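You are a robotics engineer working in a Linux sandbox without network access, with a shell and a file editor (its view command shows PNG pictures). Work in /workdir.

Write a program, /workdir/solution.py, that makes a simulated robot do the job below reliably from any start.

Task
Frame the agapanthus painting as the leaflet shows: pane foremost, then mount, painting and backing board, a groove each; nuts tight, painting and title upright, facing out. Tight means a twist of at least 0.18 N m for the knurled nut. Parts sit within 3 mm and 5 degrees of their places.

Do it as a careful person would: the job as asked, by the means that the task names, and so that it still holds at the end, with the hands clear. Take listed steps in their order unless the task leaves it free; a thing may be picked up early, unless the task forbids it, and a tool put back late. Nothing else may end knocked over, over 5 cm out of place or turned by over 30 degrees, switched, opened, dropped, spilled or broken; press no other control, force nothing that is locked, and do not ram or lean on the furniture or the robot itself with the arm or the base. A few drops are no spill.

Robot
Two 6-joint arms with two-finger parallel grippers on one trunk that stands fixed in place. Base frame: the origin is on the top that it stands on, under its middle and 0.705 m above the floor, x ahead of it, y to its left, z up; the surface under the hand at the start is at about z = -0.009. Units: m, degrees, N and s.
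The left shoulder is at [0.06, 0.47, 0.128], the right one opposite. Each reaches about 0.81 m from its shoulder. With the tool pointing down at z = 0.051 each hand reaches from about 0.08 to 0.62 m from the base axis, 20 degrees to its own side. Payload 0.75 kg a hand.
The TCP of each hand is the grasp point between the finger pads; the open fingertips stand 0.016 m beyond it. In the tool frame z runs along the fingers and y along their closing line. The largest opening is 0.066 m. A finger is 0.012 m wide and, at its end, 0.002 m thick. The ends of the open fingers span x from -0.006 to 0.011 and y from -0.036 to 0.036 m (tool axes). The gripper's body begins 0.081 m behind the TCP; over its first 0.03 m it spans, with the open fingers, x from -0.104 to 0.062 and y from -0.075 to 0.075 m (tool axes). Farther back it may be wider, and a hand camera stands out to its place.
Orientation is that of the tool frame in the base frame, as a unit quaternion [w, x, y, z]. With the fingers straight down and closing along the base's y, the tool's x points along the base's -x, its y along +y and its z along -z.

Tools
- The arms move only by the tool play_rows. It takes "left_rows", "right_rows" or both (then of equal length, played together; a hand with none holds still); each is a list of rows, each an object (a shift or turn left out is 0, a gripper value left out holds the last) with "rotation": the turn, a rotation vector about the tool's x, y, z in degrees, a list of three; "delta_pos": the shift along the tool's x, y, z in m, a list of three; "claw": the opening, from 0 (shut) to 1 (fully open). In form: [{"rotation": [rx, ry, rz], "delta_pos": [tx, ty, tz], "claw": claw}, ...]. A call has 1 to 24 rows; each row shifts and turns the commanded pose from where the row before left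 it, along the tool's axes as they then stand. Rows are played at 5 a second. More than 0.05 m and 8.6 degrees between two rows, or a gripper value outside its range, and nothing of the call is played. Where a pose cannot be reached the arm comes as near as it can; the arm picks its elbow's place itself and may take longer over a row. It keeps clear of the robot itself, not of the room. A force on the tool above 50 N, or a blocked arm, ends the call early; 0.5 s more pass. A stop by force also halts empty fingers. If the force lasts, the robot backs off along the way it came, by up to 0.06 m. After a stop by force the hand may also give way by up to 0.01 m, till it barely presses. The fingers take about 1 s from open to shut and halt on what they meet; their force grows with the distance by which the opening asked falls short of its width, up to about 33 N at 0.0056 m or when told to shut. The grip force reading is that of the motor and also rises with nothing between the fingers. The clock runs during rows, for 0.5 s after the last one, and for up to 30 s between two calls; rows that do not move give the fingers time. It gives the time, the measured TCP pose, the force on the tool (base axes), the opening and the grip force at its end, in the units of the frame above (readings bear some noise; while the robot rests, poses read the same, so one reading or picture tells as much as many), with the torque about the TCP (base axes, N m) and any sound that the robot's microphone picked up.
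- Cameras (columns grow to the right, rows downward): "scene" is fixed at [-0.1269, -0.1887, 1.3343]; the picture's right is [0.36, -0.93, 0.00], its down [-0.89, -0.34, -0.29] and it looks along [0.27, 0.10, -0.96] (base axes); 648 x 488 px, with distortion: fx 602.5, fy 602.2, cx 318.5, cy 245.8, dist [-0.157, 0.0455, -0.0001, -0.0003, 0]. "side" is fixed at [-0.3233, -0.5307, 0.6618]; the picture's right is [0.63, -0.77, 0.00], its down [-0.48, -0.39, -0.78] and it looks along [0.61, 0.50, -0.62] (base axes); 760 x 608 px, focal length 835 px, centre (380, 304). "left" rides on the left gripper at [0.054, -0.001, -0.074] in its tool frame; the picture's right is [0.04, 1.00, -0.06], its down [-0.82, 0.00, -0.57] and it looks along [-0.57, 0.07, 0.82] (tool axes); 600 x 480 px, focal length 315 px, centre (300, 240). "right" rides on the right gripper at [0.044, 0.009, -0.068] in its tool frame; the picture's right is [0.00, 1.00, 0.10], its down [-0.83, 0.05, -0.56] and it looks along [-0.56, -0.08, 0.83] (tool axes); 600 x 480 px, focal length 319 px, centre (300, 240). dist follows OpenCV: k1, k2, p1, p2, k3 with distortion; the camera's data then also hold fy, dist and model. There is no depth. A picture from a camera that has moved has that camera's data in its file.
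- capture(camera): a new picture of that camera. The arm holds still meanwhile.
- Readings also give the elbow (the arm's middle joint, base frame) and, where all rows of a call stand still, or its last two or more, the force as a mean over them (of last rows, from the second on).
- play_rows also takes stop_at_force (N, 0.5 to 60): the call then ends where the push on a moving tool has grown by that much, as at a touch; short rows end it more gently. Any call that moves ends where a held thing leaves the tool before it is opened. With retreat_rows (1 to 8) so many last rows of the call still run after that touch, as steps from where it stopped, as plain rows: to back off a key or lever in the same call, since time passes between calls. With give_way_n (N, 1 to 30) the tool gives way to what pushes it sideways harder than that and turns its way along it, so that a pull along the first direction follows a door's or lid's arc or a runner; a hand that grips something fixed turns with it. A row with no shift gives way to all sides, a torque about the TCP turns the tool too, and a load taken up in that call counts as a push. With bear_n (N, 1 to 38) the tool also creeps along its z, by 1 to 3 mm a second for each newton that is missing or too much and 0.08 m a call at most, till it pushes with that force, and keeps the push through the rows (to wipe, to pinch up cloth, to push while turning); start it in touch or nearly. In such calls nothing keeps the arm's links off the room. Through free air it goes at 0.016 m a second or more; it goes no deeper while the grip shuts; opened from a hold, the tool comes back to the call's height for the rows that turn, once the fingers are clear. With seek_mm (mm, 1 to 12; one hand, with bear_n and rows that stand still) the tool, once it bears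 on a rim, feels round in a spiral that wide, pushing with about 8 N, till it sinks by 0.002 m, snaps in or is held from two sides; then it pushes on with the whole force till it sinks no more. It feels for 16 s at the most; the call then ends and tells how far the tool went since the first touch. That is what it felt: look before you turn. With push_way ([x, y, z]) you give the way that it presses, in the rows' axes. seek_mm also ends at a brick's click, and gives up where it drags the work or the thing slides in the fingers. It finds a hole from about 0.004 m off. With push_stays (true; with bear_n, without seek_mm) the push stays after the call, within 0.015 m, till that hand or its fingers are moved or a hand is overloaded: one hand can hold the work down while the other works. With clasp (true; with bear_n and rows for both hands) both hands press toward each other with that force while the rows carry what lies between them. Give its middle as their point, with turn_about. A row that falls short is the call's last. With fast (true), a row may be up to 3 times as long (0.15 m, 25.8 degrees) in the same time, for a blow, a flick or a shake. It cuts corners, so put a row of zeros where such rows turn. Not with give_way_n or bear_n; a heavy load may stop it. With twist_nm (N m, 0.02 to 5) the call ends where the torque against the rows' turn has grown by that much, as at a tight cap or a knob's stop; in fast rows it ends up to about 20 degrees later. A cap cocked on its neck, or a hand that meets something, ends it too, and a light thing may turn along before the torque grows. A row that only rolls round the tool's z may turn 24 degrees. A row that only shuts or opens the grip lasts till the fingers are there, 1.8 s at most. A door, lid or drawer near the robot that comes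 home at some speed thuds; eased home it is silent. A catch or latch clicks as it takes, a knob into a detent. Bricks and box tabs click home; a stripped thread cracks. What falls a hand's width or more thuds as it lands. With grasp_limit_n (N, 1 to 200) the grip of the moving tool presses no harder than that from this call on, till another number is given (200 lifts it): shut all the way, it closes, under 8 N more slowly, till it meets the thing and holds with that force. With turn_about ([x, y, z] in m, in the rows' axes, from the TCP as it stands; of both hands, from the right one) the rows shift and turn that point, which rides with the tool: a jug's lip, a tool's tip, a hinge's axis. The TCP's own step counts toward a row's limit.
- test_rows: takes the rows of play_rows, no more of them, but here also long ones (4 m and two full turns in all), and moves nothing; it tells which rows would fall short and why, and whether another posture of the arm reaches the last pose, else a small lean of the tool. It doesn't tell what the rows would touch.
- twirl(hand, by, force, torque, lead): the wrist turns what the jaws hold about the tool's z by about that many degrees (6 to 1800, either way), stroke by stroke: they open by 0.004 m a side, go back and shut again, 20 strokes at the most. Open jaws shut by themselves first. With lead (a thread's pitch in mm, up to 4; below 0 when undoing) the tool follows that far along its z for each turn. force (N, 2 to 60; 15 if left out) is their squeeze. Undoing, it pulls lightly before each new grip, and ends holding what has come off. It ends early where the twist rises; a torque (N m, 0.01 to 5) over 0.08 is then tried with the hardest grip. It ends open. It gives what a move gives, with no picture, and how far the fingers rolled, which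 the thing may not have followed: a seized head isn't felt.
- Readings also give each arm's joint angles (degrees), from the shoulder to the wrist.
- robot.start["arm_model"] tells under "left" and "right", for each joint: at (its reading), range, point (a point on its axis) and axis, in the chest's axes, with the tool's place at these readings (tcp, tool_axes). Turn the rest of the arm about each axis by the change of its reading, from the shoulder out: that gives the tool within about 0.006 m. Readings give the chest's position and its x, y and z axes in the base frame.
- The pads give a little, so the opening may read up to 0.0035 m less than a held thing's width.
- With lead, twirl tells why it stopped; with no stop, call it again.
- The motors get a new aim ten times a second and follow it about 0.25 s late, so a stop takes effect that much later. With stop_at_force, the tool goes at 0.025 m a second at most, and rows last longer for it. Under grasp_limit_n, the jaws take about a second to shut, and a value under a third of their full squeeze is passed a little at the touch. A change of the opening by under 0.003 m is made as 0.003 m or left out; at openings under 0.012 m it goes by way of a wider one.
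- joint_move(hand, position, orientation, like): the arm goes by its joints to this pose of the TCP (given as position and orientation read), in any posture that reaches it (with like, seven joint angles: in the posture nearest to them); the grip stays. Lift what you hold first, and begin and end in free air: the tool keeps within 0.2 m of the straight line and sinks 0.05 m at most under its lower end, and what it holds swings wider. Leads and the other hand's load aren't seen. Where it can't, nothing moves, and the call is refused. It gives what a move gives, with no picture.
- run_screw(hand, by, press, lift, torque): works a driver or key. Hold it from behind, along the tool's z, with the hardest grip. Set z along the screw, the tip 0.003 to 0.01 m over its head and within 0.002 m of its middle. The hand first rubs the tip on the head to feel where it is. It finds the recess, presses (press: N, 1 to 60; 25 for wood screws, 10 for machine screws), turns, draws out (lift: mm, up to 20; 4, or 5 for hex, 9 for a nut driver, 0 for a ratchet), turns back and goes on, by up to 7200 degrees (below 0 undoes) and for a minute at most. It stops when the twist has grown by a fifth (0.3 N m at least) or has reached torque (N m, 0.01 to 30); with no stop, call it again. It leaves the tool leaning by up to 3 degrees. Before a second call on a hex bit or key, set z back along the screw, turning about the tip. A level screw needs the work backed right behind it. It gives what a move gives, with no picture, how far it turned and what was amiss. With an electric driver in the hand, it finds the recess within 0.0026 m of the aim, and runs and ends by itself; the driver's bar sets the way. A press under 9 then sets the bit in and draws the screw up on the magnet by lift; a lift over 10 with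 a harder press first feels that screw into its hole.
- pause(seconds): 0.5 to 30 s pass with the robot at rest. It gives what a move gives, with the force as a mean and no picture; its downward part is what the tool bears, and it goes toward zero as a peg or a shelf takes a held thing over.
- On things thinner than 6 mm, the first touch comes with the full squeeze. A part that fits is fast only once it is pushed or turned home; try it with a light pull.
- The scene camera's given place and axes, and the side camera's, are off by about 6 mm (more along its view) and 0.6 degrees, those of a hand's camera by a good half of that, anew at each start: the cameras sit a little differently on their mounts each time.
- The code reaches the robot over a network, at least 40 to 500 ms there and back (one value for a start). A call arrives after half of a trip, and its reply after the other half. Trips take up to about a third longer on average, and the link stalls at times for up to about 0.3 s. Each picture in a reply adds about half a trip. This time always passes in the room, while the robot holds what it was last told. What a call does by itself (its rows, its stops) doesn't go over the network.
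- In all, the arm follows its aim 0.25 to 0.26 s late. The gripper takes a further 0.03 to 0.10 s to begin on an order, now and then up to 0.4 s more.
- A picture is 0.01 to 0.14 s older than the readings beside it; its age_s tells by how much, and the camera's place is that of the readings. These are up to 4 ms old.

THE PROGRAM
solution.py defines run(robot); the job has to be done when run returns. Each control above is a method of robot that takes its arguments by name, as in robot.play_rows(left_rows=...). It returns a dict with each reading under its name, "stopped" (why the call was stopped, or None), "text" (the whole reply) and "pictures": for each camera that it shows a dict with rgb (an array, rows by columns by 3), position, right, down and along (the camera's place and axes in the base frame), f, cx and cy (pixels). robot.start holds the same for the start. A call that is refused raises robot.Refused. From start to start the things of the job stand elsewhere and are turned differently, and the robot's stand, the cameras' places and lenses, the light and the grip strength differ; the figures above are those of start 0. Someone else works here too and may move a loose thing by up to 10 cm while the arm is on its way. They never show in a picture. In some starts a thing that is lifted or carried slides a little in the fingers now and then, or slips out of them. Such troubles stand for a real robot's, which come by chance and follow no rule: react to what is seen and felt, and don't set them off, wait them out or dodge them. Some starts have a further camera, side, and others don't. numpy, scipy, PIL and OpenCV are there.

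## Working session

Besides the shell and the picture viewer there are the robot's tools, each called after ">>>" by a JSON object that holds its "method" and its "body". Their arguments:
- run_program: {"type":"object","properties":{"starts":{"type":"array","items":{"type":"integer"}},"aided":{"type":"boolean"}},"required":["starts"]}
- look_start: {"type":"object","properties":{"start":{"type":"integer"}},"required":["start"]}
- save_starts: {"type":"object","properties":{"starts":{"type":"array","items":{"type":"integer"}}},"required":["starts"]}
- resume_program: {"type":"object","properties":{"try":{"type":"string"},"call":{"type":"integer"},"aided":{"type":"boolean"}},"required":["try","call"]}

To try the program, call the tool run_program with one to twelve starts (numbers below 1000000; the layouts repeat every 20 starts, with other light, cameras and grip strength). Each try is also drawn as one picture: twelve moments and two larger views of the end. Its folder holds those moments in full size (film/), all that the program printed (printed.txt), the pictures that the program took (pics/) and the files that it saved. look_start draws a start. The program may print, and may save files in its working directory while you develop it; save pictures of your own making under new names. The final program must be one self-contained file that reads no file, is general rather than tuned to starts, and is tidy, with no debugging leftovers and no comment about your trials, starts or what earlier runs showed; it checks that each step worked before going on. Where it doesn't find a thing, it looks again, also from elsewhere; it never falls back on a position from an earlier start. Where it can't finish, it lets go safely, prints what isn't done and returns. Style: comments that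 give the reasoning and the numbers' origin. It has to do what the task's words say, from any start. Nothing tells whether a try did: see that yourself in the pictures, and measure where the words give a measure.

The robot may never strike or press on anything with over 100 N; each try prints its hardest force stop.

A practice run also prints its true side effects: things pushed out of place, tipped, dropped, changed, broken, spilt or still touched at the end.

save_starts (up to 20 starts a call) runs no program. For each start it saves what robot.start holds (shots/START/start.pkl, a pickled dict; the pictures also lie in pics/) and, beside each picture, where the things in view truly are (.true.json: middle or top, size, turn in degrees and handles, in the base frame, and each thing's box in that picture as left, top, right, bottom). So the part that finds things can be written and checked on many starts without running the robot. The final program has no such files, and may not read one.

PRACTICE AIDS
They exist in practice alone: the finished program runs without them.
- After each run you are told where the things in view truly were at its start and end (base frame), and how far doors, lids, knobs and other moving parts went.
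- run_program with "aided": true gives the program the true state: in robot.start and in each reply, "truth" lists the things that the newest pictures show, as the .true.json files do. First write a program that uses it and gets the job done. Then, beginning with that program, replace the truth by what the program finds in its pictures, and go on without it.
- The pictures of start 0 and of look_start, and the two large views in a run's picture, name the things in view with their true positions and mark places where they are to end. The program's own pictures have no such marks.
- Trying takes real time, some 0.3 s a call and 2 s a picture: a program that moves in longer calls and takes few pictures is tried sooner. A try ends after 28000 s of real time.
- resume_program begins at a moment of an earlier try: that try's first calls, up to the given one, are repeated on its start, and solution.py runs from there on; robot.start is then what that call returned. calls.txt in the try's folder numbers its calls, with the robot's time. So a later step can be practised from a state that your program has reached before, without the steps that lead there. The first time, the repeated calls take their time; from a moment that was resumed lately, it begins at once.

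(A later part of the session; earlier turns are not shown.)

```bash
cd /workdir && cat src/e_arm.py src/f_find.py
```

```text
# ----------------------------------------------------------------------------------- arms

# Friction and sag: a joint's reading less its command, after it has moved up or down its range,
# and what the shoulder adds to that with the arm stretched out (measured in free moves).
LAG = {1: np.array([-0.15, -0.2, -0.1, -0.12, -0.11, -0.13]) * DEG,
       -1: np.array([0.15, 0.77, 0.8, 0.12, 0.32, 0.18]) * DEG}
SHOULDER_LAG = {1: 0.55 * DEG, -1: 2.25 * DEG}
SCATTER = np.array([0.1, 0.13, 0.13, 0.2, 0.2, 0.2]) * DEG      # of where a moved joint sticks
TRAVEL_GAP = 25 * MM        # a fast move strays by up to 10 mm and cuts its corners
SHIFT_LIMIT, TURN_LIMIT, ROLL_LIMIT = 0.049, 8.4 * DEG, 23 * DEG    # just inside a row's limits
ROW_SHIFT, ROW_TURN = 0.026, 5 * DEG    # the pace of travel
WOBBLE = spread(0.25, 0.06)             # what the arm's error model leaves unexplained


def loads(q):
    """The weight on shoulder, elbow and wrist, as shares of that with the arm stretched out."""
    fore = np.sin(q[..., 1] + q[..., 2])
    hand = np.sin(q[..., 1] + q[..., 2] + q[..., 4])
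    return np.stack([0.6 * np.sin(q[..., 1] + 0.2) + 0.4 * fore, fore, hand], -1)


class Room:
    """Boxes and balls to keep clear of, above the table."""

    def __init__(self, boxes, balls, floor):
        self.boxes = [(inv(pose), np.array(half)) for pose, half in boxes]
        self.balls, self.floor = balls, floor

    def gaps(self, centres, radii, floor=True):
        """The clearance of each of these balls."""
        flat = centres.reshape(-1, 3)
        least = flat[:, Z] - (self.floor if floor else -1)
        for into, half in self.boxes:
            outside = np.maximum(np.abs(carry(into, flat)) - half, 0)
            least = np.minimum(least, np.sqrt(np.einsum('ij,ij->i', outside, outside)))
        for others, sizes in self.balls:
            squares = (flat ** 2).sum(1)[:, None] - 2 * flat @ others.T + (others ** 2).sum(1)
            least = np.minimum(least, (np.sqrt(np.maximum(squares, 0)) - sizes).min(1))
        return least.reshape(centres.shape[:-1]) - radii

    def hides(self, eye, points):
        """Whether something stands between eye and each of the points."""
        hidden = np.zeros(len(points), bool)
        for into, half in self.boxes:
            hidden |= ray_hits(carry(into, eye), carry(into, points), np.array([[-half, half]]))
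        for centres, radii in self.balls:
            ways = points - eye
            shares = np.clip((centres - eye) @ ways.T / (ways ** 2).sum(1), 0, 1)
            apart = norm(eye + shares[..., None] * ways - centres[:, None], axis=2)
            hidden |= (apart < radii[:, None]).any(0)
        return hidden


class Arm:
    """One arm. q holds its joint angles as read; poses are the true ones, as estimated."""

    def __init__(self, bench, side):
        self.bench, self.side, self.estimate = bench, side, bench.estimate
        start = bench.robot.start
        self.signs = np.where([1, 0, 0, 1, 0, 1], -SIDE[side], 1)
        self.foot = Body(self.estimate, deviations=spread(3, 0.5))
        self.offset_slot = self.estimate.unknowns(np.array([0.4, 0.6, 0.8, 2.2, 1.5, 2.2]) * DEG)
        self.sag_slot = self.estimate.unknowns(np.array([0.3, 0.5, 0.2]) * DEG)
        self.wobble_slot = self.estimate.unknowns(WOBBLE)
        self.q = self.joints_read(start)
        self.read(start)
        mount = inv(tool_at(side, self.q)) @ camera_pose(start['pictures'][side])
        self.camera = Body(self.estimate, self, mount, spread(4, 0.35))
        self.lose_command()

    def joints_read(self, reply):
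        """The angles are given to 0.1 degrees; the tool's position pins them down further."""
        q = np.delete(reply[self.side + '_joint angles'], 2) * DEG * self.signs
        axes = Rotation.from_quat(np.roll(reply[self.side + '_orientation'], -1))
        given = from_vector(np.r_[reply[self.side + '_position'], axes.as_rotvec()])
        trials = tool_at(self.side, q + 1e-3 * np.vstack([np.zeros(6), np.eye(6)]))
        misses = to_vector(inv(given) @ trials) / spread(0.1, 0.05)
        slopes = (misses[1:] - misses[0]).T
        return q - 1e-3 * np.linalg.solve(np.eye(6) + slopes.T @ slopes, slopes.T @ misses[0])

    def read(self, reply):
        q = self.joints_read(reply)
        self.estimate.fade(self.wobble_slot, np.exp(-norm(q - self.q) / (30 * DEG)), WOBBLE)
        self.q, self.opening = q, reply[self.side + '_gripper_width']
        self.twist = -tool_at(self.side, q)[:3, Z] @ reply[self.side + '_moment']

    def lose_command(self):
        """After a stop, the robot's next row starts from about where the arm is."""
        self.command = self.q.copy()
        self.learnt = dict.fromkeys(LAG, np.zeros(6))       # what the lags differ by, here and now

    def regain_command(self):
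        """Rows are relative, so an error in their start would grow with the way. This names
        the start outright, without moving; it is for free air only."""
        self.learnt = {way: learnt / 2 for way, learnt in self.learnt.items()}
        q = self.q - self.lags(self.q, 0)
        tool = tool_at(self.side, q)
        try:
            reply = self.bench.call(
                'joint_move', hand=self.side, position=tool[:3, 3].tolist(),
                orientation=np.roll(Rotation.from_matrix(tool[:3, :3]).as_quat(), 1).tolist(),
                like=np.insert(q * self.signs / DEG, 2, 0).tolist())
        except Trouble:
            return
        if not reply['stopped']:
            self.command = q

    # The error model: each joint's zero is off, and three joints give under their load.

    def joint_errors(self, q, x):
        return x[..., self.offset_slot] + (x[..., self.sag_slot] * loads(q)) @ np.eye(6)[[1, 2, 4]]

    def pose_at(self, q, x=None):
        x = self.estimate.x if x is None else x
        return (self.foot.pose(x) @ tool_at(self.side, q + self.joint_errors(q, x))
                @ from_vector(x[..., self.wobble_slot]))

    def pose(self, x=None):
        return self.pose_at(self.q, x)

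    def doubt(self):
        """The deviation of the tool's place against the things; it shrinks with every picture."""
        anchor = next(iter(self.bench.known()), self.bench.table)
        slopes = self.estimate.slopes(lambda x: (inv(anchor.pose(x)) @ self.pose(x))[..., :3, 3])[1]
        return min(norm(slopes) / 3 ** 0.5, 10 * MM)

    def joints(self, tool):
        x = self.estimate.x
        wobble = from_vector(x[self.wobble_slot])
        q = joints_for(self.side, inv(self.foot.pose()) @ tool @ inv(wobble))
        return q - self.joint_errors(q - self.joint_errors(q, x), x)

    # Keeping clear.

    def load(self):
        return next(iter(self.bench.riders(self)), None)

    def tool_balls(self, opening=None, load=None, in_hand=None):
        """Balls that cover the hand and what it holds, now or as given."""
        balls = hand_balls(self.opening if opening is None else opening)
        if opening is None and self.load():
            load, in_hand = self.load(), self.load().on_parent()
        if load:
            size = self.estimate.size()
            edges = np.array(block(*zip(load.shape.low * size, load.shape.high * size)))
            points = np.vstack([np.linspace(a, b, 2 + int(norm(a - b) / 0.02)) for a, b in edges])
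            points = np.unique(points, axis=0)
            balls = np.vstack([balls, np.c_[carry(in_hand, points), np.full(len(points), MM)]])
        return balls

    def balls(self, q=None, on_tool=None):
        q = self.q if q is None else q
        centres, radii = arm_balls(self.side, q + self.joint_errors(q, self.estimate.x),
                                   self.tool_balls() if on_tool is None else on_tool)
        return carry(self.foot.pose(), centres), radii

    def gap(self, q, room, on_tool=None):
        return room.gaps(*self.balls(q, on_tool)).min(-1)

    def route(self, goal, gap=TRAVEL_GAP):
        """Postures to pass on a clear way to goal, or None. The shortest detours are tried first."""
        room, on_tool = self.bench.room(self), self.tool_balls()
        ends = np.array([self.q, goal])
        end_balls = self.balls(ends, on_tool)
        end_gaps, least_room = room.gaps(*end_balls), min(joint_room(ends).min(), 0) - DEG
        levers = np.array([0.5, 0.5, 0.4, 0.25, 0.25, 0.12])

        def clear(q):
            # At the ends a ball may be closer to things than it should come on the way.
            centres, radii = self.balls(q, on_tool)
            allowed = (end_gaps - 2 * MM + 0.15 * norm(centres[:, None] - end_balls[0], axis=3))
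            enough = room.gaps(centres, radii) > np.minimum(gap, allowed.min(1))
            return enough.all(1) & (joint_room(q) >= least_room)

        def free(a, b):
            way = np.linspace(a, b, 3 + int(np.abs(a - b) @ levers / (0.8 * gap)))
            return clear(way[2::5]).all() and clear(way).all()

        def shortened(way):
            last = next(index for index in range(len(way) - 1, 0, -1)
                        if index == 1 or free(way[0], way[index]))
            return [way[last]] + (shortened(way[last:]) if way[last + 1:] else [])

        if free(self.q, goal):
            return [goal]
        random = np.random.default_rng(0)
        vias = self.q + random.uniform(-0.4, 1.4, (1000, 1)).clip(0, 1) * (goal - self.q)
        vias += (random.normal([0, -0.7, 0, 0, 0, 0], 1, vias.shape) / levers
                 * random.uniform(0.01, 0.16, (len(vias), 1)))
        # Out of a tight place the tool gets best without turning.
        steps = from_vector(random.normal(size=(200, 6)) * spread(50, 0))[:, None]
        vias = np.vstack([vias, *self.joints(steps @ self.pose_at(ends))])
        vias = vias[clear(vias)]
        trees = [[self.q]], [[goal]]        # the clear ways found so far, from either end
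        for via in vias[norm((vias[:, None] - ends) * levers, axis=2).sum(1).argsort()]:
            for tree in trees:
                nearest = norm((via - [way[-1] for way in tree]) * levers, axis=1).argmin()
                for index in {0, nearest}:
                    if tree[-1][-1] is not via and free(tree[index][-1], via):
                        tree.append(tree[index] + [via])
            if all(tree[-1][-1] is via for tree in trees):
                return shortened(trees[0][-1] + trees[1][-1][-2::-1])
        return None

    # Moving.

    def lags(self, q, ways):
        """Each joint's lag when it moves up (1) or down (-1); for 0, the middle between them."""
        stretch = loads(q)[..., :1] * np.eye(6)[1]
        return sum((LAG[way] + self.learnt[way] + SHOULDER_LAG[way] * stretch)
                   * (1 + way * ways) / 2 for way in (1, -1))

    def send(self, commands, opening=None, **options):
        """Play joint commands as rows. Gives why the call was stopped, or None."""
        commands = np.vstack([self.command, commands, commands[-1:], commands[-1:]])  # to rest
        while True:
            tools = tool_at(self.side, commands)
            steps = to_vector(inv(tools[:-1]) @ tools[1:]).round(9)
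            turns = np.where(steps[:, :5].any(1), TURN_LIMIT, ROLL_LIMIT)
            long = np.flatnonzero((norm(steps[:, :3], axis=1) > SHIFT_LIMIT)
                                  | (norm(steps[:, 3:], axis=1) > turns))
            if not long.size:
                break
            commands = np.insert(commands, long + 1, (commands[long] + commands[long + 1]) / 2, 0)
        rows = [{'delta_pos': step[:3].tolist(), 'rotation': (step[3:] / DEG).tolist()}
                for step in steps]
        if opening is not None:
            rows[0]['claw'] = min(opening / MAX_OPENING, 1.0)
        for first in range(0, len(rows), 24):
            reply = self.bench.call('play_rows', **{self.side + '_rows': rows[first:first + 24]},
                                    **options)
            if reply['stopped']:
                self.lose_command()
                return reply['stopped']
        self.command = commands[-1]
        return None

    def follow(self, path, learn=True, **options):
        """Pass through postures, leading each joint by its lag. A joint that is to stay is
        commanded to the middle of its friction band. In free air the lags are learnt anew."""
        path = np.atleast_2d(path)
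        steps = np.diff(np.vstack([self.q, path]), axis=0)
        ways = np.sign(steps) * (np.abs(steps) > 1e-5)
        stopped = self.send(path - self.lags(path, ways), **options)
        if learn and not stopped:
            miss = np.clip(self.q - path[-1], -DEG, DEG) * np.abs(ways[-1])
            for way in (1, -1):     # more than a degree is no lag: then the arm is held up
                learnt = self.learnt[way] + np.where(ways[-1] == way, 0.6, 0.2) * miss
                self.learnt[way] = np.clip(learnt, -DEG, DEG)
        return stopped

    def glide(self, tool, step=12 * MM, **options):
        """Move the tool in a straight line, which the caller has checked."""
        path = self.joints(between(self.pose(), tool, step))
        if joint_room(path).min() < min(joint_room(self.q), 0) - 2.5 * DEG:
            raise Trouble(f'the {self.side} arm does not reach along a straight move')
        return self.follow(path, **options)

    def rise(self, height):
        """Go straight up, and on by the shoulder alone where the arm's reach ends."""
        pose, path = self.pose(), [self.q]
        heights = np.linspace(0, height, 2 + int(height / (7 * MM)))[1:]
        for q in self.joints(np.array([shift(z=z) @ pose for z in heights])):
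            if joint_room(q) < min(joint_room(self.q), 0) - DEG or norm(q - path[-1]) > 20 * DEG:
                q = raised(path[-1], pose[:3, 3], self.side, heights[0])
            path.append(q)
        stopped = self.follow(path[1:], learn=False)
        if stopped:
            raise Trouble(f'the {self.side} arm was stopped while lifting: {stopped}')

    def travel(self, goal, opening=None):
        """Go to a posture through free air; where the way is narrow, more slowly."""
        for pace in (1, 0.55, 0.3):
            corners = self.route(goal, pace * TRAVEL_GAP)
            if corners:
                break
        else:
            raise Trouble(f'the {self.side} arm finds no clear way')
        self.regain_command()
        path = [self.q]
        for corner in corners:
            tools = tool_at(self.side, np.linspace(path[-1], corner, 21))
            steps = to_vector(inv(tools[:-1]) @ tools[1:]) * 20
            count = max(norm(steps[:, :3], axis=1).max() / ROW_SHIFT,
                        norm(steps[:, 3:], axis=1).max() / ROW_TURN,
                        np.abs(corner - path[-1]).max() / (8 * DEG))
            shares = np.linspace(0, 1, int(count / pace) + 2)[1:]
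            shares = np.insert(shares, -1, 1 - shares[0] / 3)       # ease into each corner
            path += list(path[-1] + shares[:, None] * (corner - path[-1]))
        stopped = self.follow(path[1:], opening=opening)
        if stopped:
            raise Trouble(f'the {self.side} arm was stopped on its way: {stopped}')

    def settle(self, goal, tolerance, work=np.eye(4), tries=25):
        """Bring the pose work (on the tool) to goal, within a tolerance in goal's axes.

        Each joint that is moved sticks again some way off, so only the fewest are moved that
        are expected to pay, again and again until the readings are right. Toward the last try
        up to three times the tolerance passes; an arm that misses even that is held up.
        """
        subsets = np.array(list(itertools.product((0, 1), repeat=6))[1:])
        for attempt in range(tries + 1):
            trials = self.pose_at(self.q + 1e-4 * np.vstack([np.zeros(6), np.eye(6)]))
            misses = to_vector(inv(goal) @ trials @ work) / tolerance
            miss, slopes = misses[0], (misses[1:] - misses[0]).T / 1e-4
            if np.abs(miss).max() < 1 + 2 * (attempt / tries) ** 2:
                return
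            steps = np.array([-np.linalg.lstsq(slopes * chosen, miss, rcond=1e-9)[0]
                              for chosen in subsets])
            left, scatter = miss + steps @ slopes.T, subsets @ (slopes * SCATTER).T ** 2
            costs = ((left ** 2 + 0.5 * scatter) ** 2).sum(1) + 1e3 * (np.abs(left).max(1) > 0.8)
            step = steps[np.argmin(costs)]
            count = 1 + int(np.abs(step).max() / DEG)
            stopped = self.follow(self.q + np.arange(1, count + 1)[:, None] / count * step)
            if stopped:
                raise Trouble(f'the {self.side} arm was stopped while aiming: {stopped}')
        raise Trouble(f'the {self.side} arm does not come to where it is sent')

    def roll(self, angle, posture=None, **options):
        """Turn the last joint to this angle. The others would creep, so they are led back
        toward the given posture, but by no more than their friction, or they would overshoot."""
        posture = self.q if posture is None else posture
        friction = np.abs(self.lags(posture, 1) - self.lags(posture, 0))
        path = np.tile(posture + np.clip(2 * (posture - self.q), -friction, friction),
                       (2 + int(abs(angle - self.q[5]) / (20 * DEG)), 1))
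        path[:, 5] = np.linspace(self.q[5], angle, len(path))
        way = np.sign(angle - self.q[5]) * np.eye(6)[5]
        return self.send(path[1:] - self.lags(posture, way), **options)

    def grip(self, opening):
        """Move the fingers alone; they have arrived when this returns."""
        rows = {self.side + '_rows': [{'claw': min(opening / MAX_OPENING, 1.0)}, {}, {}]}
        if self.bench.call('play_rows', **rows)['stopped']:
            self.lose_command()

    def holds(self, width):
        """Whether the fingers stand as on a thing so wide; the pads give, so they read less."""
        width = width * self.estimate.size()[X]
        return max(width - 5 * MM, 0.9 * MM) < self.opening < width + 2.5 * MM


# -------------------------------------------------------------------------------- finding

def within(u, v, half_u, half_v):
    return (np.abs(u) < half_u) & (np.abs(v) < half_v)


class TopView:
    """A picture laid onto the level of the low parts' tops, for finding things by colour.

    Colours are taken relative to the table's, which cancels the light and the camera's cast.
    Cells that are hidden by what is already known count as unseen.
    """

    CELL = 3 * MM

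    def __init__(self, bench, picture, height=16 * MM):
        self.table = bench.table.pose()[Z, 3]
        xs, ys = np.arange(-0.07, 0.75, self.CELL), np.arange(-0.6, 0.6, self.CELL)
        self.points = np.stack(np.broadcast_arrays(xs[:, None], ys, self.table + height), -1)
        colours, seen = picture.colours(self.points)
        known = Room(bench.boxes() + bench.leaflet_boxes(), [], self.table)
        seen[seen] = ~known.hides(picture.camera.pose()[:3, 3], self.points[seen])
        logs = np.log(colours + 8)
        red, green, blue = np.moveaxis(logs - np.median(logs[seen | ~seen.any()], axis=0), -1, 0)
        self.seen, self.light = seen, (red + green + blue) / 3
        warmth = np.maximum(red - blue, 1.3 * (red - green))
        self.wood = seen * ramp(warmth, 0.08, 0.18)
        self.blue = seen * ramp(blue - red, 0.3, 0.5)
        self.brass = seen * ramp(green - blue, 0.15, 0.55)
        self.slate = seen * ramp(self.light, -0.3, -0.5) * ramp(warmth, 0.18, 0.08)

    def matches(self, layers, yaws, least, count=3, reach=130):
        """The best places, as poses on the table, of a pattern that scores at least so much.

        A layer is (weight, map, region); a region is a test on a thing's own X and Y in mm.
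        """
        span = np.arange(-(reach // 3), reach // 3 + 1) * self.CELL / MM
        x, y = span[:, None], span
        scores = []
        for yaw in yaws:
            u, v = x * np.cos(yaw) + y * np.sin(yaw), y * np.cos(yaw) - x * np.sin(yaw)
            kernels = [region(u, v).astype('f') for _, _, region in layers]
            scores.append(sum(cv2.filter2D(cells.astype('f'), -1, weight * kernel / kernel.sum(),
                                           borderType=cv2.BORDER_CONSTANT)
                              for (weight, cells, _), kernel in zip(layers, kernels)))
        best, best_yaw, poses = np.max(scores, 0), np.argmax(scores, 0), []
        while len(poses) < count and best.max() >= least:
            cell = np.unravel_index(best.argmax(), best.shape)
            poses.append(shift(*self.points[cell][:2], self.table) @ turn(Z, yaws[best_yaw[cell]]))
            best[norm(self.points - self.points[cell], axis=2) < 0.012] = -1
        return poses

    def candidates(self, thing):
        """Likely poses of a standing thing; the edge fit has the last word."""
        def slab(cells, half_u, half_v, rim=12):
            return [(1, cells, lambda u, v: within(u, v, half_u, half_v)),
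                    (-1, cells, lambda u, v: (within(u, v, half_u + rim, half_v + rim)
                                              & ~within(u, v, half_u, half_v)))]

        yaws = np.arange(-180, 0, 4) * DEG      # a half turn, with the front toward the robot
        if thing.name == 'frame':
            return self.matches(slab(self.slate + self.wood, 107, 46) + [
                (1, self.slate, lambda u, v: within(u, np.abs(v) - 35, 100, 9)),
                (1, self.wood, lambda u, v: within(u, v, 85, 14))], yaws, 1.2, 6)
        if thing.name in RACKS:
            own_half = self.points[..., Y] * SIDE[thing.name.split()[0]] > -0.04
            return self.matches(slab((self.wood + self.blue) * own_half, 85, 59), yaws, 0.35, 12)
        if thing.name == 'holder':
            return self.matches(slab(self.wood, 44, 12, 8), yaws, 0.4, 5)
        if thing.name == 'rail':
            return self.matches(slab(self.wood, 90, 18), yaws, 0.4, 6)
        return self.matches([(1, self.brass, lambda u, v: np.hypot(u, v) < 12),
                             (-1, self.brass, lambda u, v: np.abs(np.hypot(u, v) - 21) < 4)],
                            [0], 0.25, 6, 30)

    def leaflet(self):
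        """The pose of the leaflet's lower edge, or None: 0.4 m of bright paper that rises from
        its shadow on the table, with a dark panel printed above its right half."""
        ahead, behind = np.roll(self.light, 1, 0), np.roll(self.light, -1, 0)
        bare = np.roll(self.seen & (self.wood < 0.5) & (self.light > -0.45), 3, 0)
        step = ramp(behind - ahead, 0.03, 0.15) * (behind > -0.2) * bare
        found = self.matches([(1, step, lambda u, v: within(u, v, 200, 3)),
                              (0.5, self.seen & (self.light < -0.4),
                               lambda u, v: within(u - 100, v - 50, 75, 25))],
                             np.arange(-125, -55) * DEG, 0.55, 1, 230)
        return found[0] if found else None
```

```bash
cd /workdir && cat src/g_bench.py src/h_survey.py
```

```text
# ---------------------------------------------------------------------------------- bench

# The robot's own stand, as (middle, half size): the mast's foot, the mast, and under each arm
# a plate and a turret, the latter with the 35 mm by which the robot itself keeps off it.
FIXTURES = [((0, 0, 0.04), (0.056, 0.056, 0.065)), ((-0.1, 0, 0.4), (0.125, 0.03, 0.3))]
FIXTURES += [((0, y, 0), (0.16, 0.11, 0.012)) for y in both(0.47)]
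FIXTURES += [((0, y, 0.06), (0.15, 0.09, 0.08)) for y in both(0.47)]
# The arms stay over the table: beyond its far edge and its ends stand a wall and furniture.
FIXTURES += [((0.95, 0, 0.5), (0.2, 1, 0.5)), ((0.3, 0.93, 0.3), (1, 0.2, 0.3)),
             ((0.3, -0.93, 0.3), (1, 0.2, 0.3))]
NUDGED = spread((5, 5, 0.05), (0.02, 0.02, 3))      # a loose thing that may have been touched
IN_SLOT = spread((1.5, 0.8, 0.3), (3, 0.1, 0.4))    # a plate leans in its slot either way
STOCK = {'left rack': [('pane', -RACK_SLOT_Y), ('painting', RACK_SLOT_Y)],
         'right rack': [('mount', -RACK_SLOT_Y), ('backing board', RACK_SLOT_Y)],
         'holder': [('title', 0)]}


class Bench:
    """The robot, its cameras and all that is known of the things before it."""

    def __init__(self, robot):
        self.robot, self.estimate = robot, Estimate()
        self.table = Body(self.estimate, None, shift(z=-0.005), spread((0, 0, 6), 0))
        self.things = {name: Thing(self.estimate, name) for name in SHAPES}
        self.frame = self.things['frame']
        self.arms = {side: Arm(self, side) for side in SIDE}
        self.cameras = {side: arm.camera for side, arm in self.arms.items()}
        self.cameras['scene'] = Body(self.estimate, None,
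                                     camera_pose(robot.start['pictures']['scene']),
                                     spread((5, 5, 12), 0.5))
        self.leaflet = None     # the pose of its lower edge

    def call(self, control, **arguments):
        try:
            reply = getattr(self.robot, control)(**arguments)
        except self.robot.Refused as refusal:
            raise Trouble(f'{control} was refused: {refusal}') from refusal
        for arm in self.arms.values():
            arm.read(reply)
        return reply

    def other(self, arm):
        return next(other for other in self.arms.values() if other is not arm)

    def riders(self, body):
        return [thing for thing in self.things.values() if thing.parent is body]

    def known(self):
        def placed(body):
            return placed(body.parent) if isinstance(body, Thing) else body is not None

        return [thing for thing in self.things.values() if placed(thing)]

    def leaflet_boxes(self, margin=0.0):
        """It is 0.39 to 0.47 m wide and up to 0.29 m high, and leans back some 20 degrees."""
        if self.leaflet is None:
            return []
        middle = self.leaflet @ turn(X, -17 * DEG) @ shift(0, 0.1, 0.1)
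        return [(middle, (0.2 + margin, 0.1 + margin / 7, 0.21))]

    def boxes(self, without=()):
        """(pose, half size) for all known things."""
        boxes = []
        for thing in self.known():
            if thing not in without:
                pose = thing.pose()
                boxes += [(pose @ shift(*(low + high) / 2), (high - low) / 2)
                          for low, high in thing.shape.boxes * self.estimate.size()]
        return boxes

    def level(self, point):
        """The height of the rack or the frame's base under a point, or 0 for the bare table."""
        for stand in map(self.things.get, ('frame',) + RACKS):
            if stand.parent and within(*carry(inv(stand.stretched()), point)[:2],
                                       *stand.shape.high[:2]):
                return stand.shape.boxes[0, 1, Z] * self.estimate.size()[Z]
        return 0.0

    def room(self, arm=None, without=()):
        """What stands in the way; for a given arm, the other arm too."""
        boxes = [(shift(*middle), half) for middle, half in FIXTURES]
        boxes += self.leaflet_boxes(0.045) + self.boxes([*without, arm and arm.load()])
        if not all(self.things[name].parent for name in ('frame',) + RACKS):
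            boxes.append((shift(0.35, 0, 0), (0.3, 0.36, 0.175)))   # a tall thing may be anywhere
        if self.leaflet is None:
            far = max([0.38] + [thing.middle()[X] for thing in self.known()]) + 0.08
            boxes.append((shift(far) @ turn(Y, 17 * DEG) @ shift(0.1, 0, 0.1), (0.1, 0.6, 0.21)))
        return Room(boxes, [self.other(arm).balls()] if arm else [], self.table.pose()[Z, 3])

    # Going places.

    def park(self, arm):
        """Draw the arm in beside the work, out of the scene camera's and the other arm's way."""
        q = np.array([25 * SIDE[arm.side], -32, 105, 0, 95, 0]) * DEG
        if np.abs(arm.q - q).max() > 4 * DEG:
            arm.travel(q)

    def go(self, arm, q, opening=None):
        """Travel to a posture; the other arm makes way if it has to."""
        other = self.other(arm)
        if arm.gap(q, Room([], [other.balls()], -1)) < TRAVEL_GAP or arm.route(q) is None:
            self.park(other)
        arm.travel(q, opening)

    def viewpoints(self, arm, target, distances, room):
        """Clear postures in which the hand's camera has target above its fingers, and the
        camera's pose in each."""
        random, count = np.random.default_rng(0), 6000
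        tools = (pointing_down(random.uniform(-180, 180, count) * DEG,
                               random.uniform(-50, 95, count) * DEG)
                 @ turn(X, random.normal(0, 20 * DEG, count)))
        ahead = np.geomspace(*distances, count)[:, None, None] * [0, -0.2, 0.98]
        tools[:, :3, 3] = target - carry(tools @ arm.camera.on_parent(), ahead)[:, 0]
        postures = arm.joints(tools)
        postures = postures[joint_room(postures) > 3 * DEG]
        postures = postures[arm.gap(postures, room) > TRAVEL_GAP + 3 * arm.doubt()]
        return postures, arm.pose_at(postures) @ arm.camera.on_parent()

    def go_to_any(self, arm, postures, costs):
        """Travel to the cheapest of these postures that can be got to; gives its index or None."""
        for index in np.argsort(costs)[:15:3]:
            if np.isfinite(costs[index]) and arm.route(postures[index]) is not None:
                arm.travel(postures[index], None if arm.load() else MAX_OPENING)
                return index
        return None

    # Looking.

    def picture(self, camera):
        data = self.robot.capture(camera=camera)['pictures'][camera]
        balls = [arm.balls(on_tool=hand_balls(arm.opening)) for arm in self.arms.values()]
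        return Picture(data, self.cameras[camera], [np.concatenate(part) for part in zip(*balls)])

    def look(self, *cameras):
        """Take pictures and fit all known things to them."""
        look, known = Look(self.estimate, [self.picture(name) for name in cameras]), self.known()
        look.align([thing for thing in known
                    if not thing.shape.clear and not isinstance(thing.parent, Arm)], known)
        for thing in sorted(known, key=lambda thing: (
                thing.parent is not self.table, thing.shape.clear,
                -sum(marks.count for marks in look.marks([thing], ())))):
            look.follow(thing, known)
        return look

    def stand_at(self, thing, picture, pose):
        """Put a thing on the table where a top view of this picture has it."""
        thing.put(self.table, NUDGED, lambda x: self.table.pose(x) @ inv(self.table.pose()) @ pose)
        thing.loosen(spread((40, 40, 0), (0, 0, 5)))
        ends = np.array([[thing.shape.low[X], 0, 0.016], [thing.shape.high[X], 0, 0.016]])
        seen = carry(picture.view(thing), ends)

        def moved(x):
            pixels = picture.project(carry(picture.view(thing, x), ends)) - picture.project(seen)
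            return pixels.reshape(x.shape[:-1] + (4,))

        doubt = 4 * MM + 0.05 * thing.shape.high[X]
        self.estimate.constrain(moved, np.full(4, doubt * picture.focal[X] / seen[:, Z].mean()))
        # A stand comes with its plates; which sheet is which is told later, from nearby.
        for name, y in STOCK.get(thing.name, ()):
            stand_seat(thing, y).receive(self.things[name])

    def slot_darkness(self, picture, y):
        """How much darker than its banks the frame's base is where the title's slot would be."""
        points = np.stack(np.meshgrid(np.linspace(-22, 22, 12), y + np.array([-7, -1, 0, 1, 7]),
                                      BASE_TOP), -1)[:, :, 0] * MM
        colours, seen = picture.colours(carry(self.frame.stretched(), points))
        eye = inv(picture.view(self.frame))[:3, 3]
        if seen.mean() < 0.8 or ray_hits(eye, points[2], self.frame.shape.boxes).any():
            return 0.15         # halfway between a plain base and a slot
        grey = np.median(colours.mean(2), axis=1) + 1
        return 1 - grey[1:4].min() / grey[[0, 4]].min()

    def find_in(self, thing, look, seats):
        """Put a thing in the one of these seats where most of its edges show, and tell whether
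        that is enough. Between sheets, a wrong seat finds half of them by chance."""
        if len(seats) > 1:
            before = self.estimate.snapshot()

            def attempt(seat):
                self.estimate.restore(before)
                seat.receive(thing)
                return look.fits[thing] if look.fit(thing, self.known()) else 0

            attempt(max(seats, key=attempt))
        return look.confirms(thing)

    def find_near(self, thing, look):
        """Search for a large thing within some 10 cm of where it was."""
        before, base = self.estimate.snapshot(), thing.base
        for angle in (0, 20 * DEG, -20 * DEG):
            thing.base = base @ turn(Z, angle)
            thing.loosen(spread((45, 45, 0), (0, 0, 10)))
            if look.fit(thing, self.known(), 0.7):
                thing.put(self.table, NUDGED)
                return True
            self.estimate.restore(before)
        thing.base = base
        return False

    def find(self, thing, look):
        """Search a whole picture for a thing that stands on the table."""
        picture = look.picture
        riders = self.riders(thing)
        was, thing.parent = heading(thing.pose()), None
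        candidates, room = TopView(self, picture).candidates(thing), Room(self.boxes(), [], -1)
        if thing.shape is NUT and thing.troubles:   # it may have fallen onto a rack or the base
            candidates += [shift(z=self.level(pose[:3, 3])) @ pose
                           for pose in TopView(self, picture, 36 * MM).candidates(thing)
                           if self.level(pose[:3, 3])]
        before = self.estimate.snapshot()

        def attempt(pose):
            self.estimate.restore(before)
            self.stand_at(thing, picture, pose)
            look.fit(thing, self.known())
            stands_free = room.gaps(thing.middle() + 3 * MM * UP, 0.8 * thing.shape.high[Y]) > 0
            return stands_free * (look.fits[thing] or 0)

        qualities = []
        for pose in candidates:
            qualities.append(attempt(pose))
            if qualities[-1] > 0.8:
                break
        # A nut's small outline is matched by chance more easily.
        if max(qualities, default=0) < (0.72 if thing.shape is NUT else GOOD_FIT):
            self.estimate.restore(before)
            thing.parent = None
            return False
        pose = candidates[np.argmax(qualities)]
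        attempt(pose)
        # The title's slot tells the frame's front. Once parts are in it, they may hide the slot.
        if thing is self.frame and (
                abs(wrap(heading(pose) - was)) > np.pi / 2 if riders else
                self.slot_darkness(picture, -TITLE_Y) > self.slot_darkness(picture, TITLE_Y)):
            attempt(pose @ turn(Z, np.pi))
        thing.loosen(NUDGED / 2)
        return True


# --------------------------------------------------------------------------------- survey

class Watch:
    """An arm that looks at some points, each time from where that tells most that is new."""

    def __init__(self, arm, points, distances=(0.13, 0.38), keep_clear=(), face=None):
        self.arm, self.points, self.distances = arm, np.array(points), distances
        self.face = face                        # the normal of a plate, not to be seen edge on
        self.keep_clear = list(keep_clear)      # balls: where the other arm is going to be
        self.information = np.tile(np.eye(3) / (2 * MM) ** 2, (len(self.points), 1, 1))

    def move(self):
        """Go to the next viewpoint; tells whether there was one."""
        arm, room = self.arm, self.arm.bench.room(self.arm)
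        solids = arm.bench.boxes([arm.bench.other(arm).load()]) + arm.bench.leaflet_boxes()
        scene = Room(solids, list(room.balls), room.floor)
        room.balls += self.keep_clear
        postures, cameras = arm.bench.viewpoints(arm, self.points.mean(0), self.distances, room)
        if not len(postures):
            return False
        nearest = norm(cameras[:, :3, 3] - self.points[0], axis=1).argsort()[:500]
        postures, cameras = postures[nearest], cameras[nearest]
        seen = carry(inv(cameras), self.points)
        right, down = seen[..., X] / seen[..., Z], seen[..., Y] / seen[..., Z]
        # The picture is free above the fingers, and between them.
        shown = (np.abs(right) < 0.8) & (np.abs(down + 0.15) < 0.45) & (seen[..., Z] > 0.06)
        shown &= (down < -0.15) | (np.abs(right) < 0.22)
        shown &= ~np.array([scene.hides(camera[:3, 3], self.points) for camera in cameras])
        rays = self.points - cameras[:, None, :3, 3]
        lengths = norm(rays, axis=2)[..., None, None]
        if self.face is not None:
            shown &= np.abs(rays @ self.face) > 0.35 * norm(rays, axis=2)
        # Before the leaflet's print, edges are easily mistaken.
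        leaflet = Room(arm.bench.leaflet_boxes(), [], -1)
        worth = shown * np.where([leaflet.hides(eye, eye + 9 * (self.points - eye))
                                  for eye in cameras[:, :3, 3]], 0.4, 1)
        across = np.eye(3) - rays[..., None] * rays[..., None, :] / lengths ** 2
        totals = self.information + worth[..., None, None] * across / (lengths / 500) ** 2
        costs = np.sqrt(np.einsum('nkii,i->nk', inv(totals), [1, 1, 0.1])).mean(1) / MM
        costs += 0.04 * norm(postures - arm.q, axis=1)
        index = arm.bench.go_to_any(arm, postures, np.where(shown.any(1), costs, np.inf))
        if index is not None:
            self.information = totals[index]
        return index is not None

    def looks(self, count):
        """Looks from so many viewpoints, as far as there are any."""
        for _ in range(count):
            if not self.move():
                return
            yield self.arm.bench.look(self.arm.side)


def look_from(arm, way, point, distances):
    """A look at a point, as nearly as may be from that way; None if out of reach."""
    postures, cameras = arm.bench.viewpoints(arm, point, distances, arm.bench.room(arm))
    ways = cameras[:, :3, 3] - point
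    costs = norm(ways / norm(ways, axis=1, keepdims=True) - np.divide(way, norm(way)), axis=1)
    if arm.bench.go_to_any(arm, postures, costs + 0.02 * norm(postures - arm.q, axis=1)) is None:
        return None
    return arm.bench.look(arm.side)


def search(bench, things):
    """Find things on the table: by the scene camera, else by going over it with the hands'."""
    for arm in bench.arms.values():
        bench.park(arm)
    look = bench.look('scene')
    if bench.leaflet is None:
        bench.leaflet = TopView(bench, look.picture, 0).leaflet()
    missing = [thing for thing in things if not bench.find(thing, look)]
    for y, x, arm in itertools.product((0.25, 0.07), (0.33, 0.15, 0.48), bench.arms.values()):
        if missing and not arm.load():
            look = look_from(arm, UP, np.array([x, y * SIDE[arm.side], 0]), (0.28, 0.42))
            missing = [thing for thing in missing if not (look and bench.find(thing, look))]
            bench.park(arm)
    if missing:
        raise Trouble('not to be seen: ' + ', '.join(thing.name for thing in missing))


def plainness(picture, nut):
    """From 1 where the middle of a nut's top faces the camera and shows plain, to -1 where it
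    shows a pattern. The top's fine contrast is under 3 %, the knurls' or the hole's over 8 %."""
    view = picture.view(nut)
    points = [edge[0] for radius in np.arange(1.5, 6) for edge in ring(0, 0, NUT_TOP, radius, 16)]
    rows, columns, _ = picture.lookup(picture.project(carry(view, np.multiply(points, MM))))
    logs = np.log(picture.rgb[..., :2].sum(2) + 20.0)
    detail = cv2.GaussianBlur(logs, (0, 0), 0.9) - cv2.GaussianBlur(logs, (0, 0), 2.2)
    facing = ramp(-view[:3, Z] @ view[:3, 3] / norm(view[:3, 3]), 0.3, 0.8)
    return facing * (1 - 2 * ramp(np.abs(detail[rows, columns]).mean(), 0.02, 0.075))


def nearest_arm(bench, thing):
    """The arm nearest to a thing, with the other one out of its way."""
    arm = min(bench.arms.values(), key=lambda arm: norm(shoulder(arm.side) - thing.middle()))
    bench.park(bench.other(arm))
    return arm


def tell_how_nut_lies(bench, nut):
    """A nut on the table mostly stands, but may lean on its collar's edge or lie on its side or
    its head. From nearby its outline tells its axis, and its plain top which way round it is."""
    lies = np.array([(0, 0), (180, 0), *itertools.product((51, 90), range(0, 360, 30))]) * DEG
    scores = 0.1 * (lies[:, 0] == 0)
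    watch = Watch(nearest_arm(bench, nut), [nut.middle() + 0.018 * UP], (0.11, 0.18))
    for look in watch.looks(3):
        before, middle = bench.estimate.snapshot(), nut.middle()

        def attempt(tilt, yaw):
            bench.estimate.restore(before)
            resting = shift(z=bench.level(middle)) @ NUT.resting(tilt, bench.estimate.size())
            table_seat(bench, shift(*middle) @ turn(Z, yaw), resting).receive(nut)
            nut.loosen(spread(0, (0, 0, 12)))
            fits = look.fit(nut, bench.known())
            return look.fits[nut] + 0.3 * plainness(look.picture, nut) if fits else 0.4

        scores += [attempt(*lie) for lie in lies]
        attempt(*lies[scores.argmax()])


def recover(bench, thing, seats):
    """Find a lost part: it may have dropped into its seat or back into its stand, or lie about."""
    for seat in filter(None, (thing.home, seats[0])):
        seat.receive(thing)
        top, face = thing.at(0, 0, thing.shape.high[Z] / MM + 2)[:3, 3], thing.pose()[:3, Y]
        seen = [bench.find_in(thing, look, seat.and_neighbours()) and look.confirms(thing, 0.7)
                for look in Watch(nearest_arm(bench, thing), [top], face=face).looks(2)]
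        if seen and all(seen):
            return
        thing.parent = None
    if thing.name not in LOOSE:
        raise Trouble(f'the {thing.name} is neither in its stand nor in the frame')
    search(bench, [thing])
    if thing.shape is NUT:
        tell_how_nut_lies(bench, thing)


# How the sheets look against the table, as logarithms: blue over red, red over green (doubled)
# and brightness (a third, as it changes with the shade). The pane is nearly the table itself.
SHEET_LOOKS = {'mount': (0.8, -0.7, -0.33), 'backing board': (-0.33, 0.36, -0.2),
               'painting': (0.1, -0.06, 0.09), 'pane': (0.05, -0.14, -0.1)}


def face_colours(picture, plate, half_x, zs):
    """Logarithms of red, green and blue over a part of a plate's face, less the table's."""
    points = np.stack(np.meshgrid(np.linspace(-half_x, half_x, 60), 0, np.linspace(*zs, 15)), -1)
    colours, seen = picture.colours(carry(plate.stretched(), points.reshape(-1, 3) * MM))
    table = np.median(picture.rgb[np.isinf(picture.robot_depth)], axis=0)
    return np.log((colours[seen] + 8) / (table + 8)).T


def tell_sheets_apart(bench):
    """Seen from over a rack's middle, neither of its sheets hides the other."""
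    slots, looks = [], []
    for arm, name in zip(bench.arms.values(), RACKS):
        rack = bench.things[name]
        look = look_from(arm, UP, rack.middle(), (0.25, 0.32))
        for sheet, y in STOCK[name]:
            colours = look and face_colours(look.picture, bench.things[sheet], 72, (91, 102))
            if colours is None or not colours.size:
                raise Trouble(f'the sheets in the {name} cannot be seen')
            red, green, blue = colours
            slots.append(stand_seat(rack, y))
            looks.append(np.median([blue - red, 2 * (red - green), colours.mean(0) / 3], axis=1))
    order = min(itertools.permutations(SHEETS),
                key=lambda names: norm(np.subtract([SHEET_LOOKS[name] for name in names], looks)))
    for name, slot in zip(order, slots):
        slot.receive(bench.things[name])


def survey(bench):
    """Find all things, tell the sheets apart and learn the errors of both arms."""
    things = bench.things
    search(bench, [things[name] for name in ('frame',) + RACKS + ('holder', 'rail') + NUTS])
    tell_sheets_apart(bench)
    for arm, rack in zip(bench.arms.values(), RACKS):
        bench.park(bench.other(arm))
        points = [things[rack].at(0, 0, RACK_TOP + 5), bench.frame.at(0, 0, POST_TOP)]
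        list(Watch(arm, [point[:3, 3] for point in points], (0.22, 0.34)).looks(3))
```

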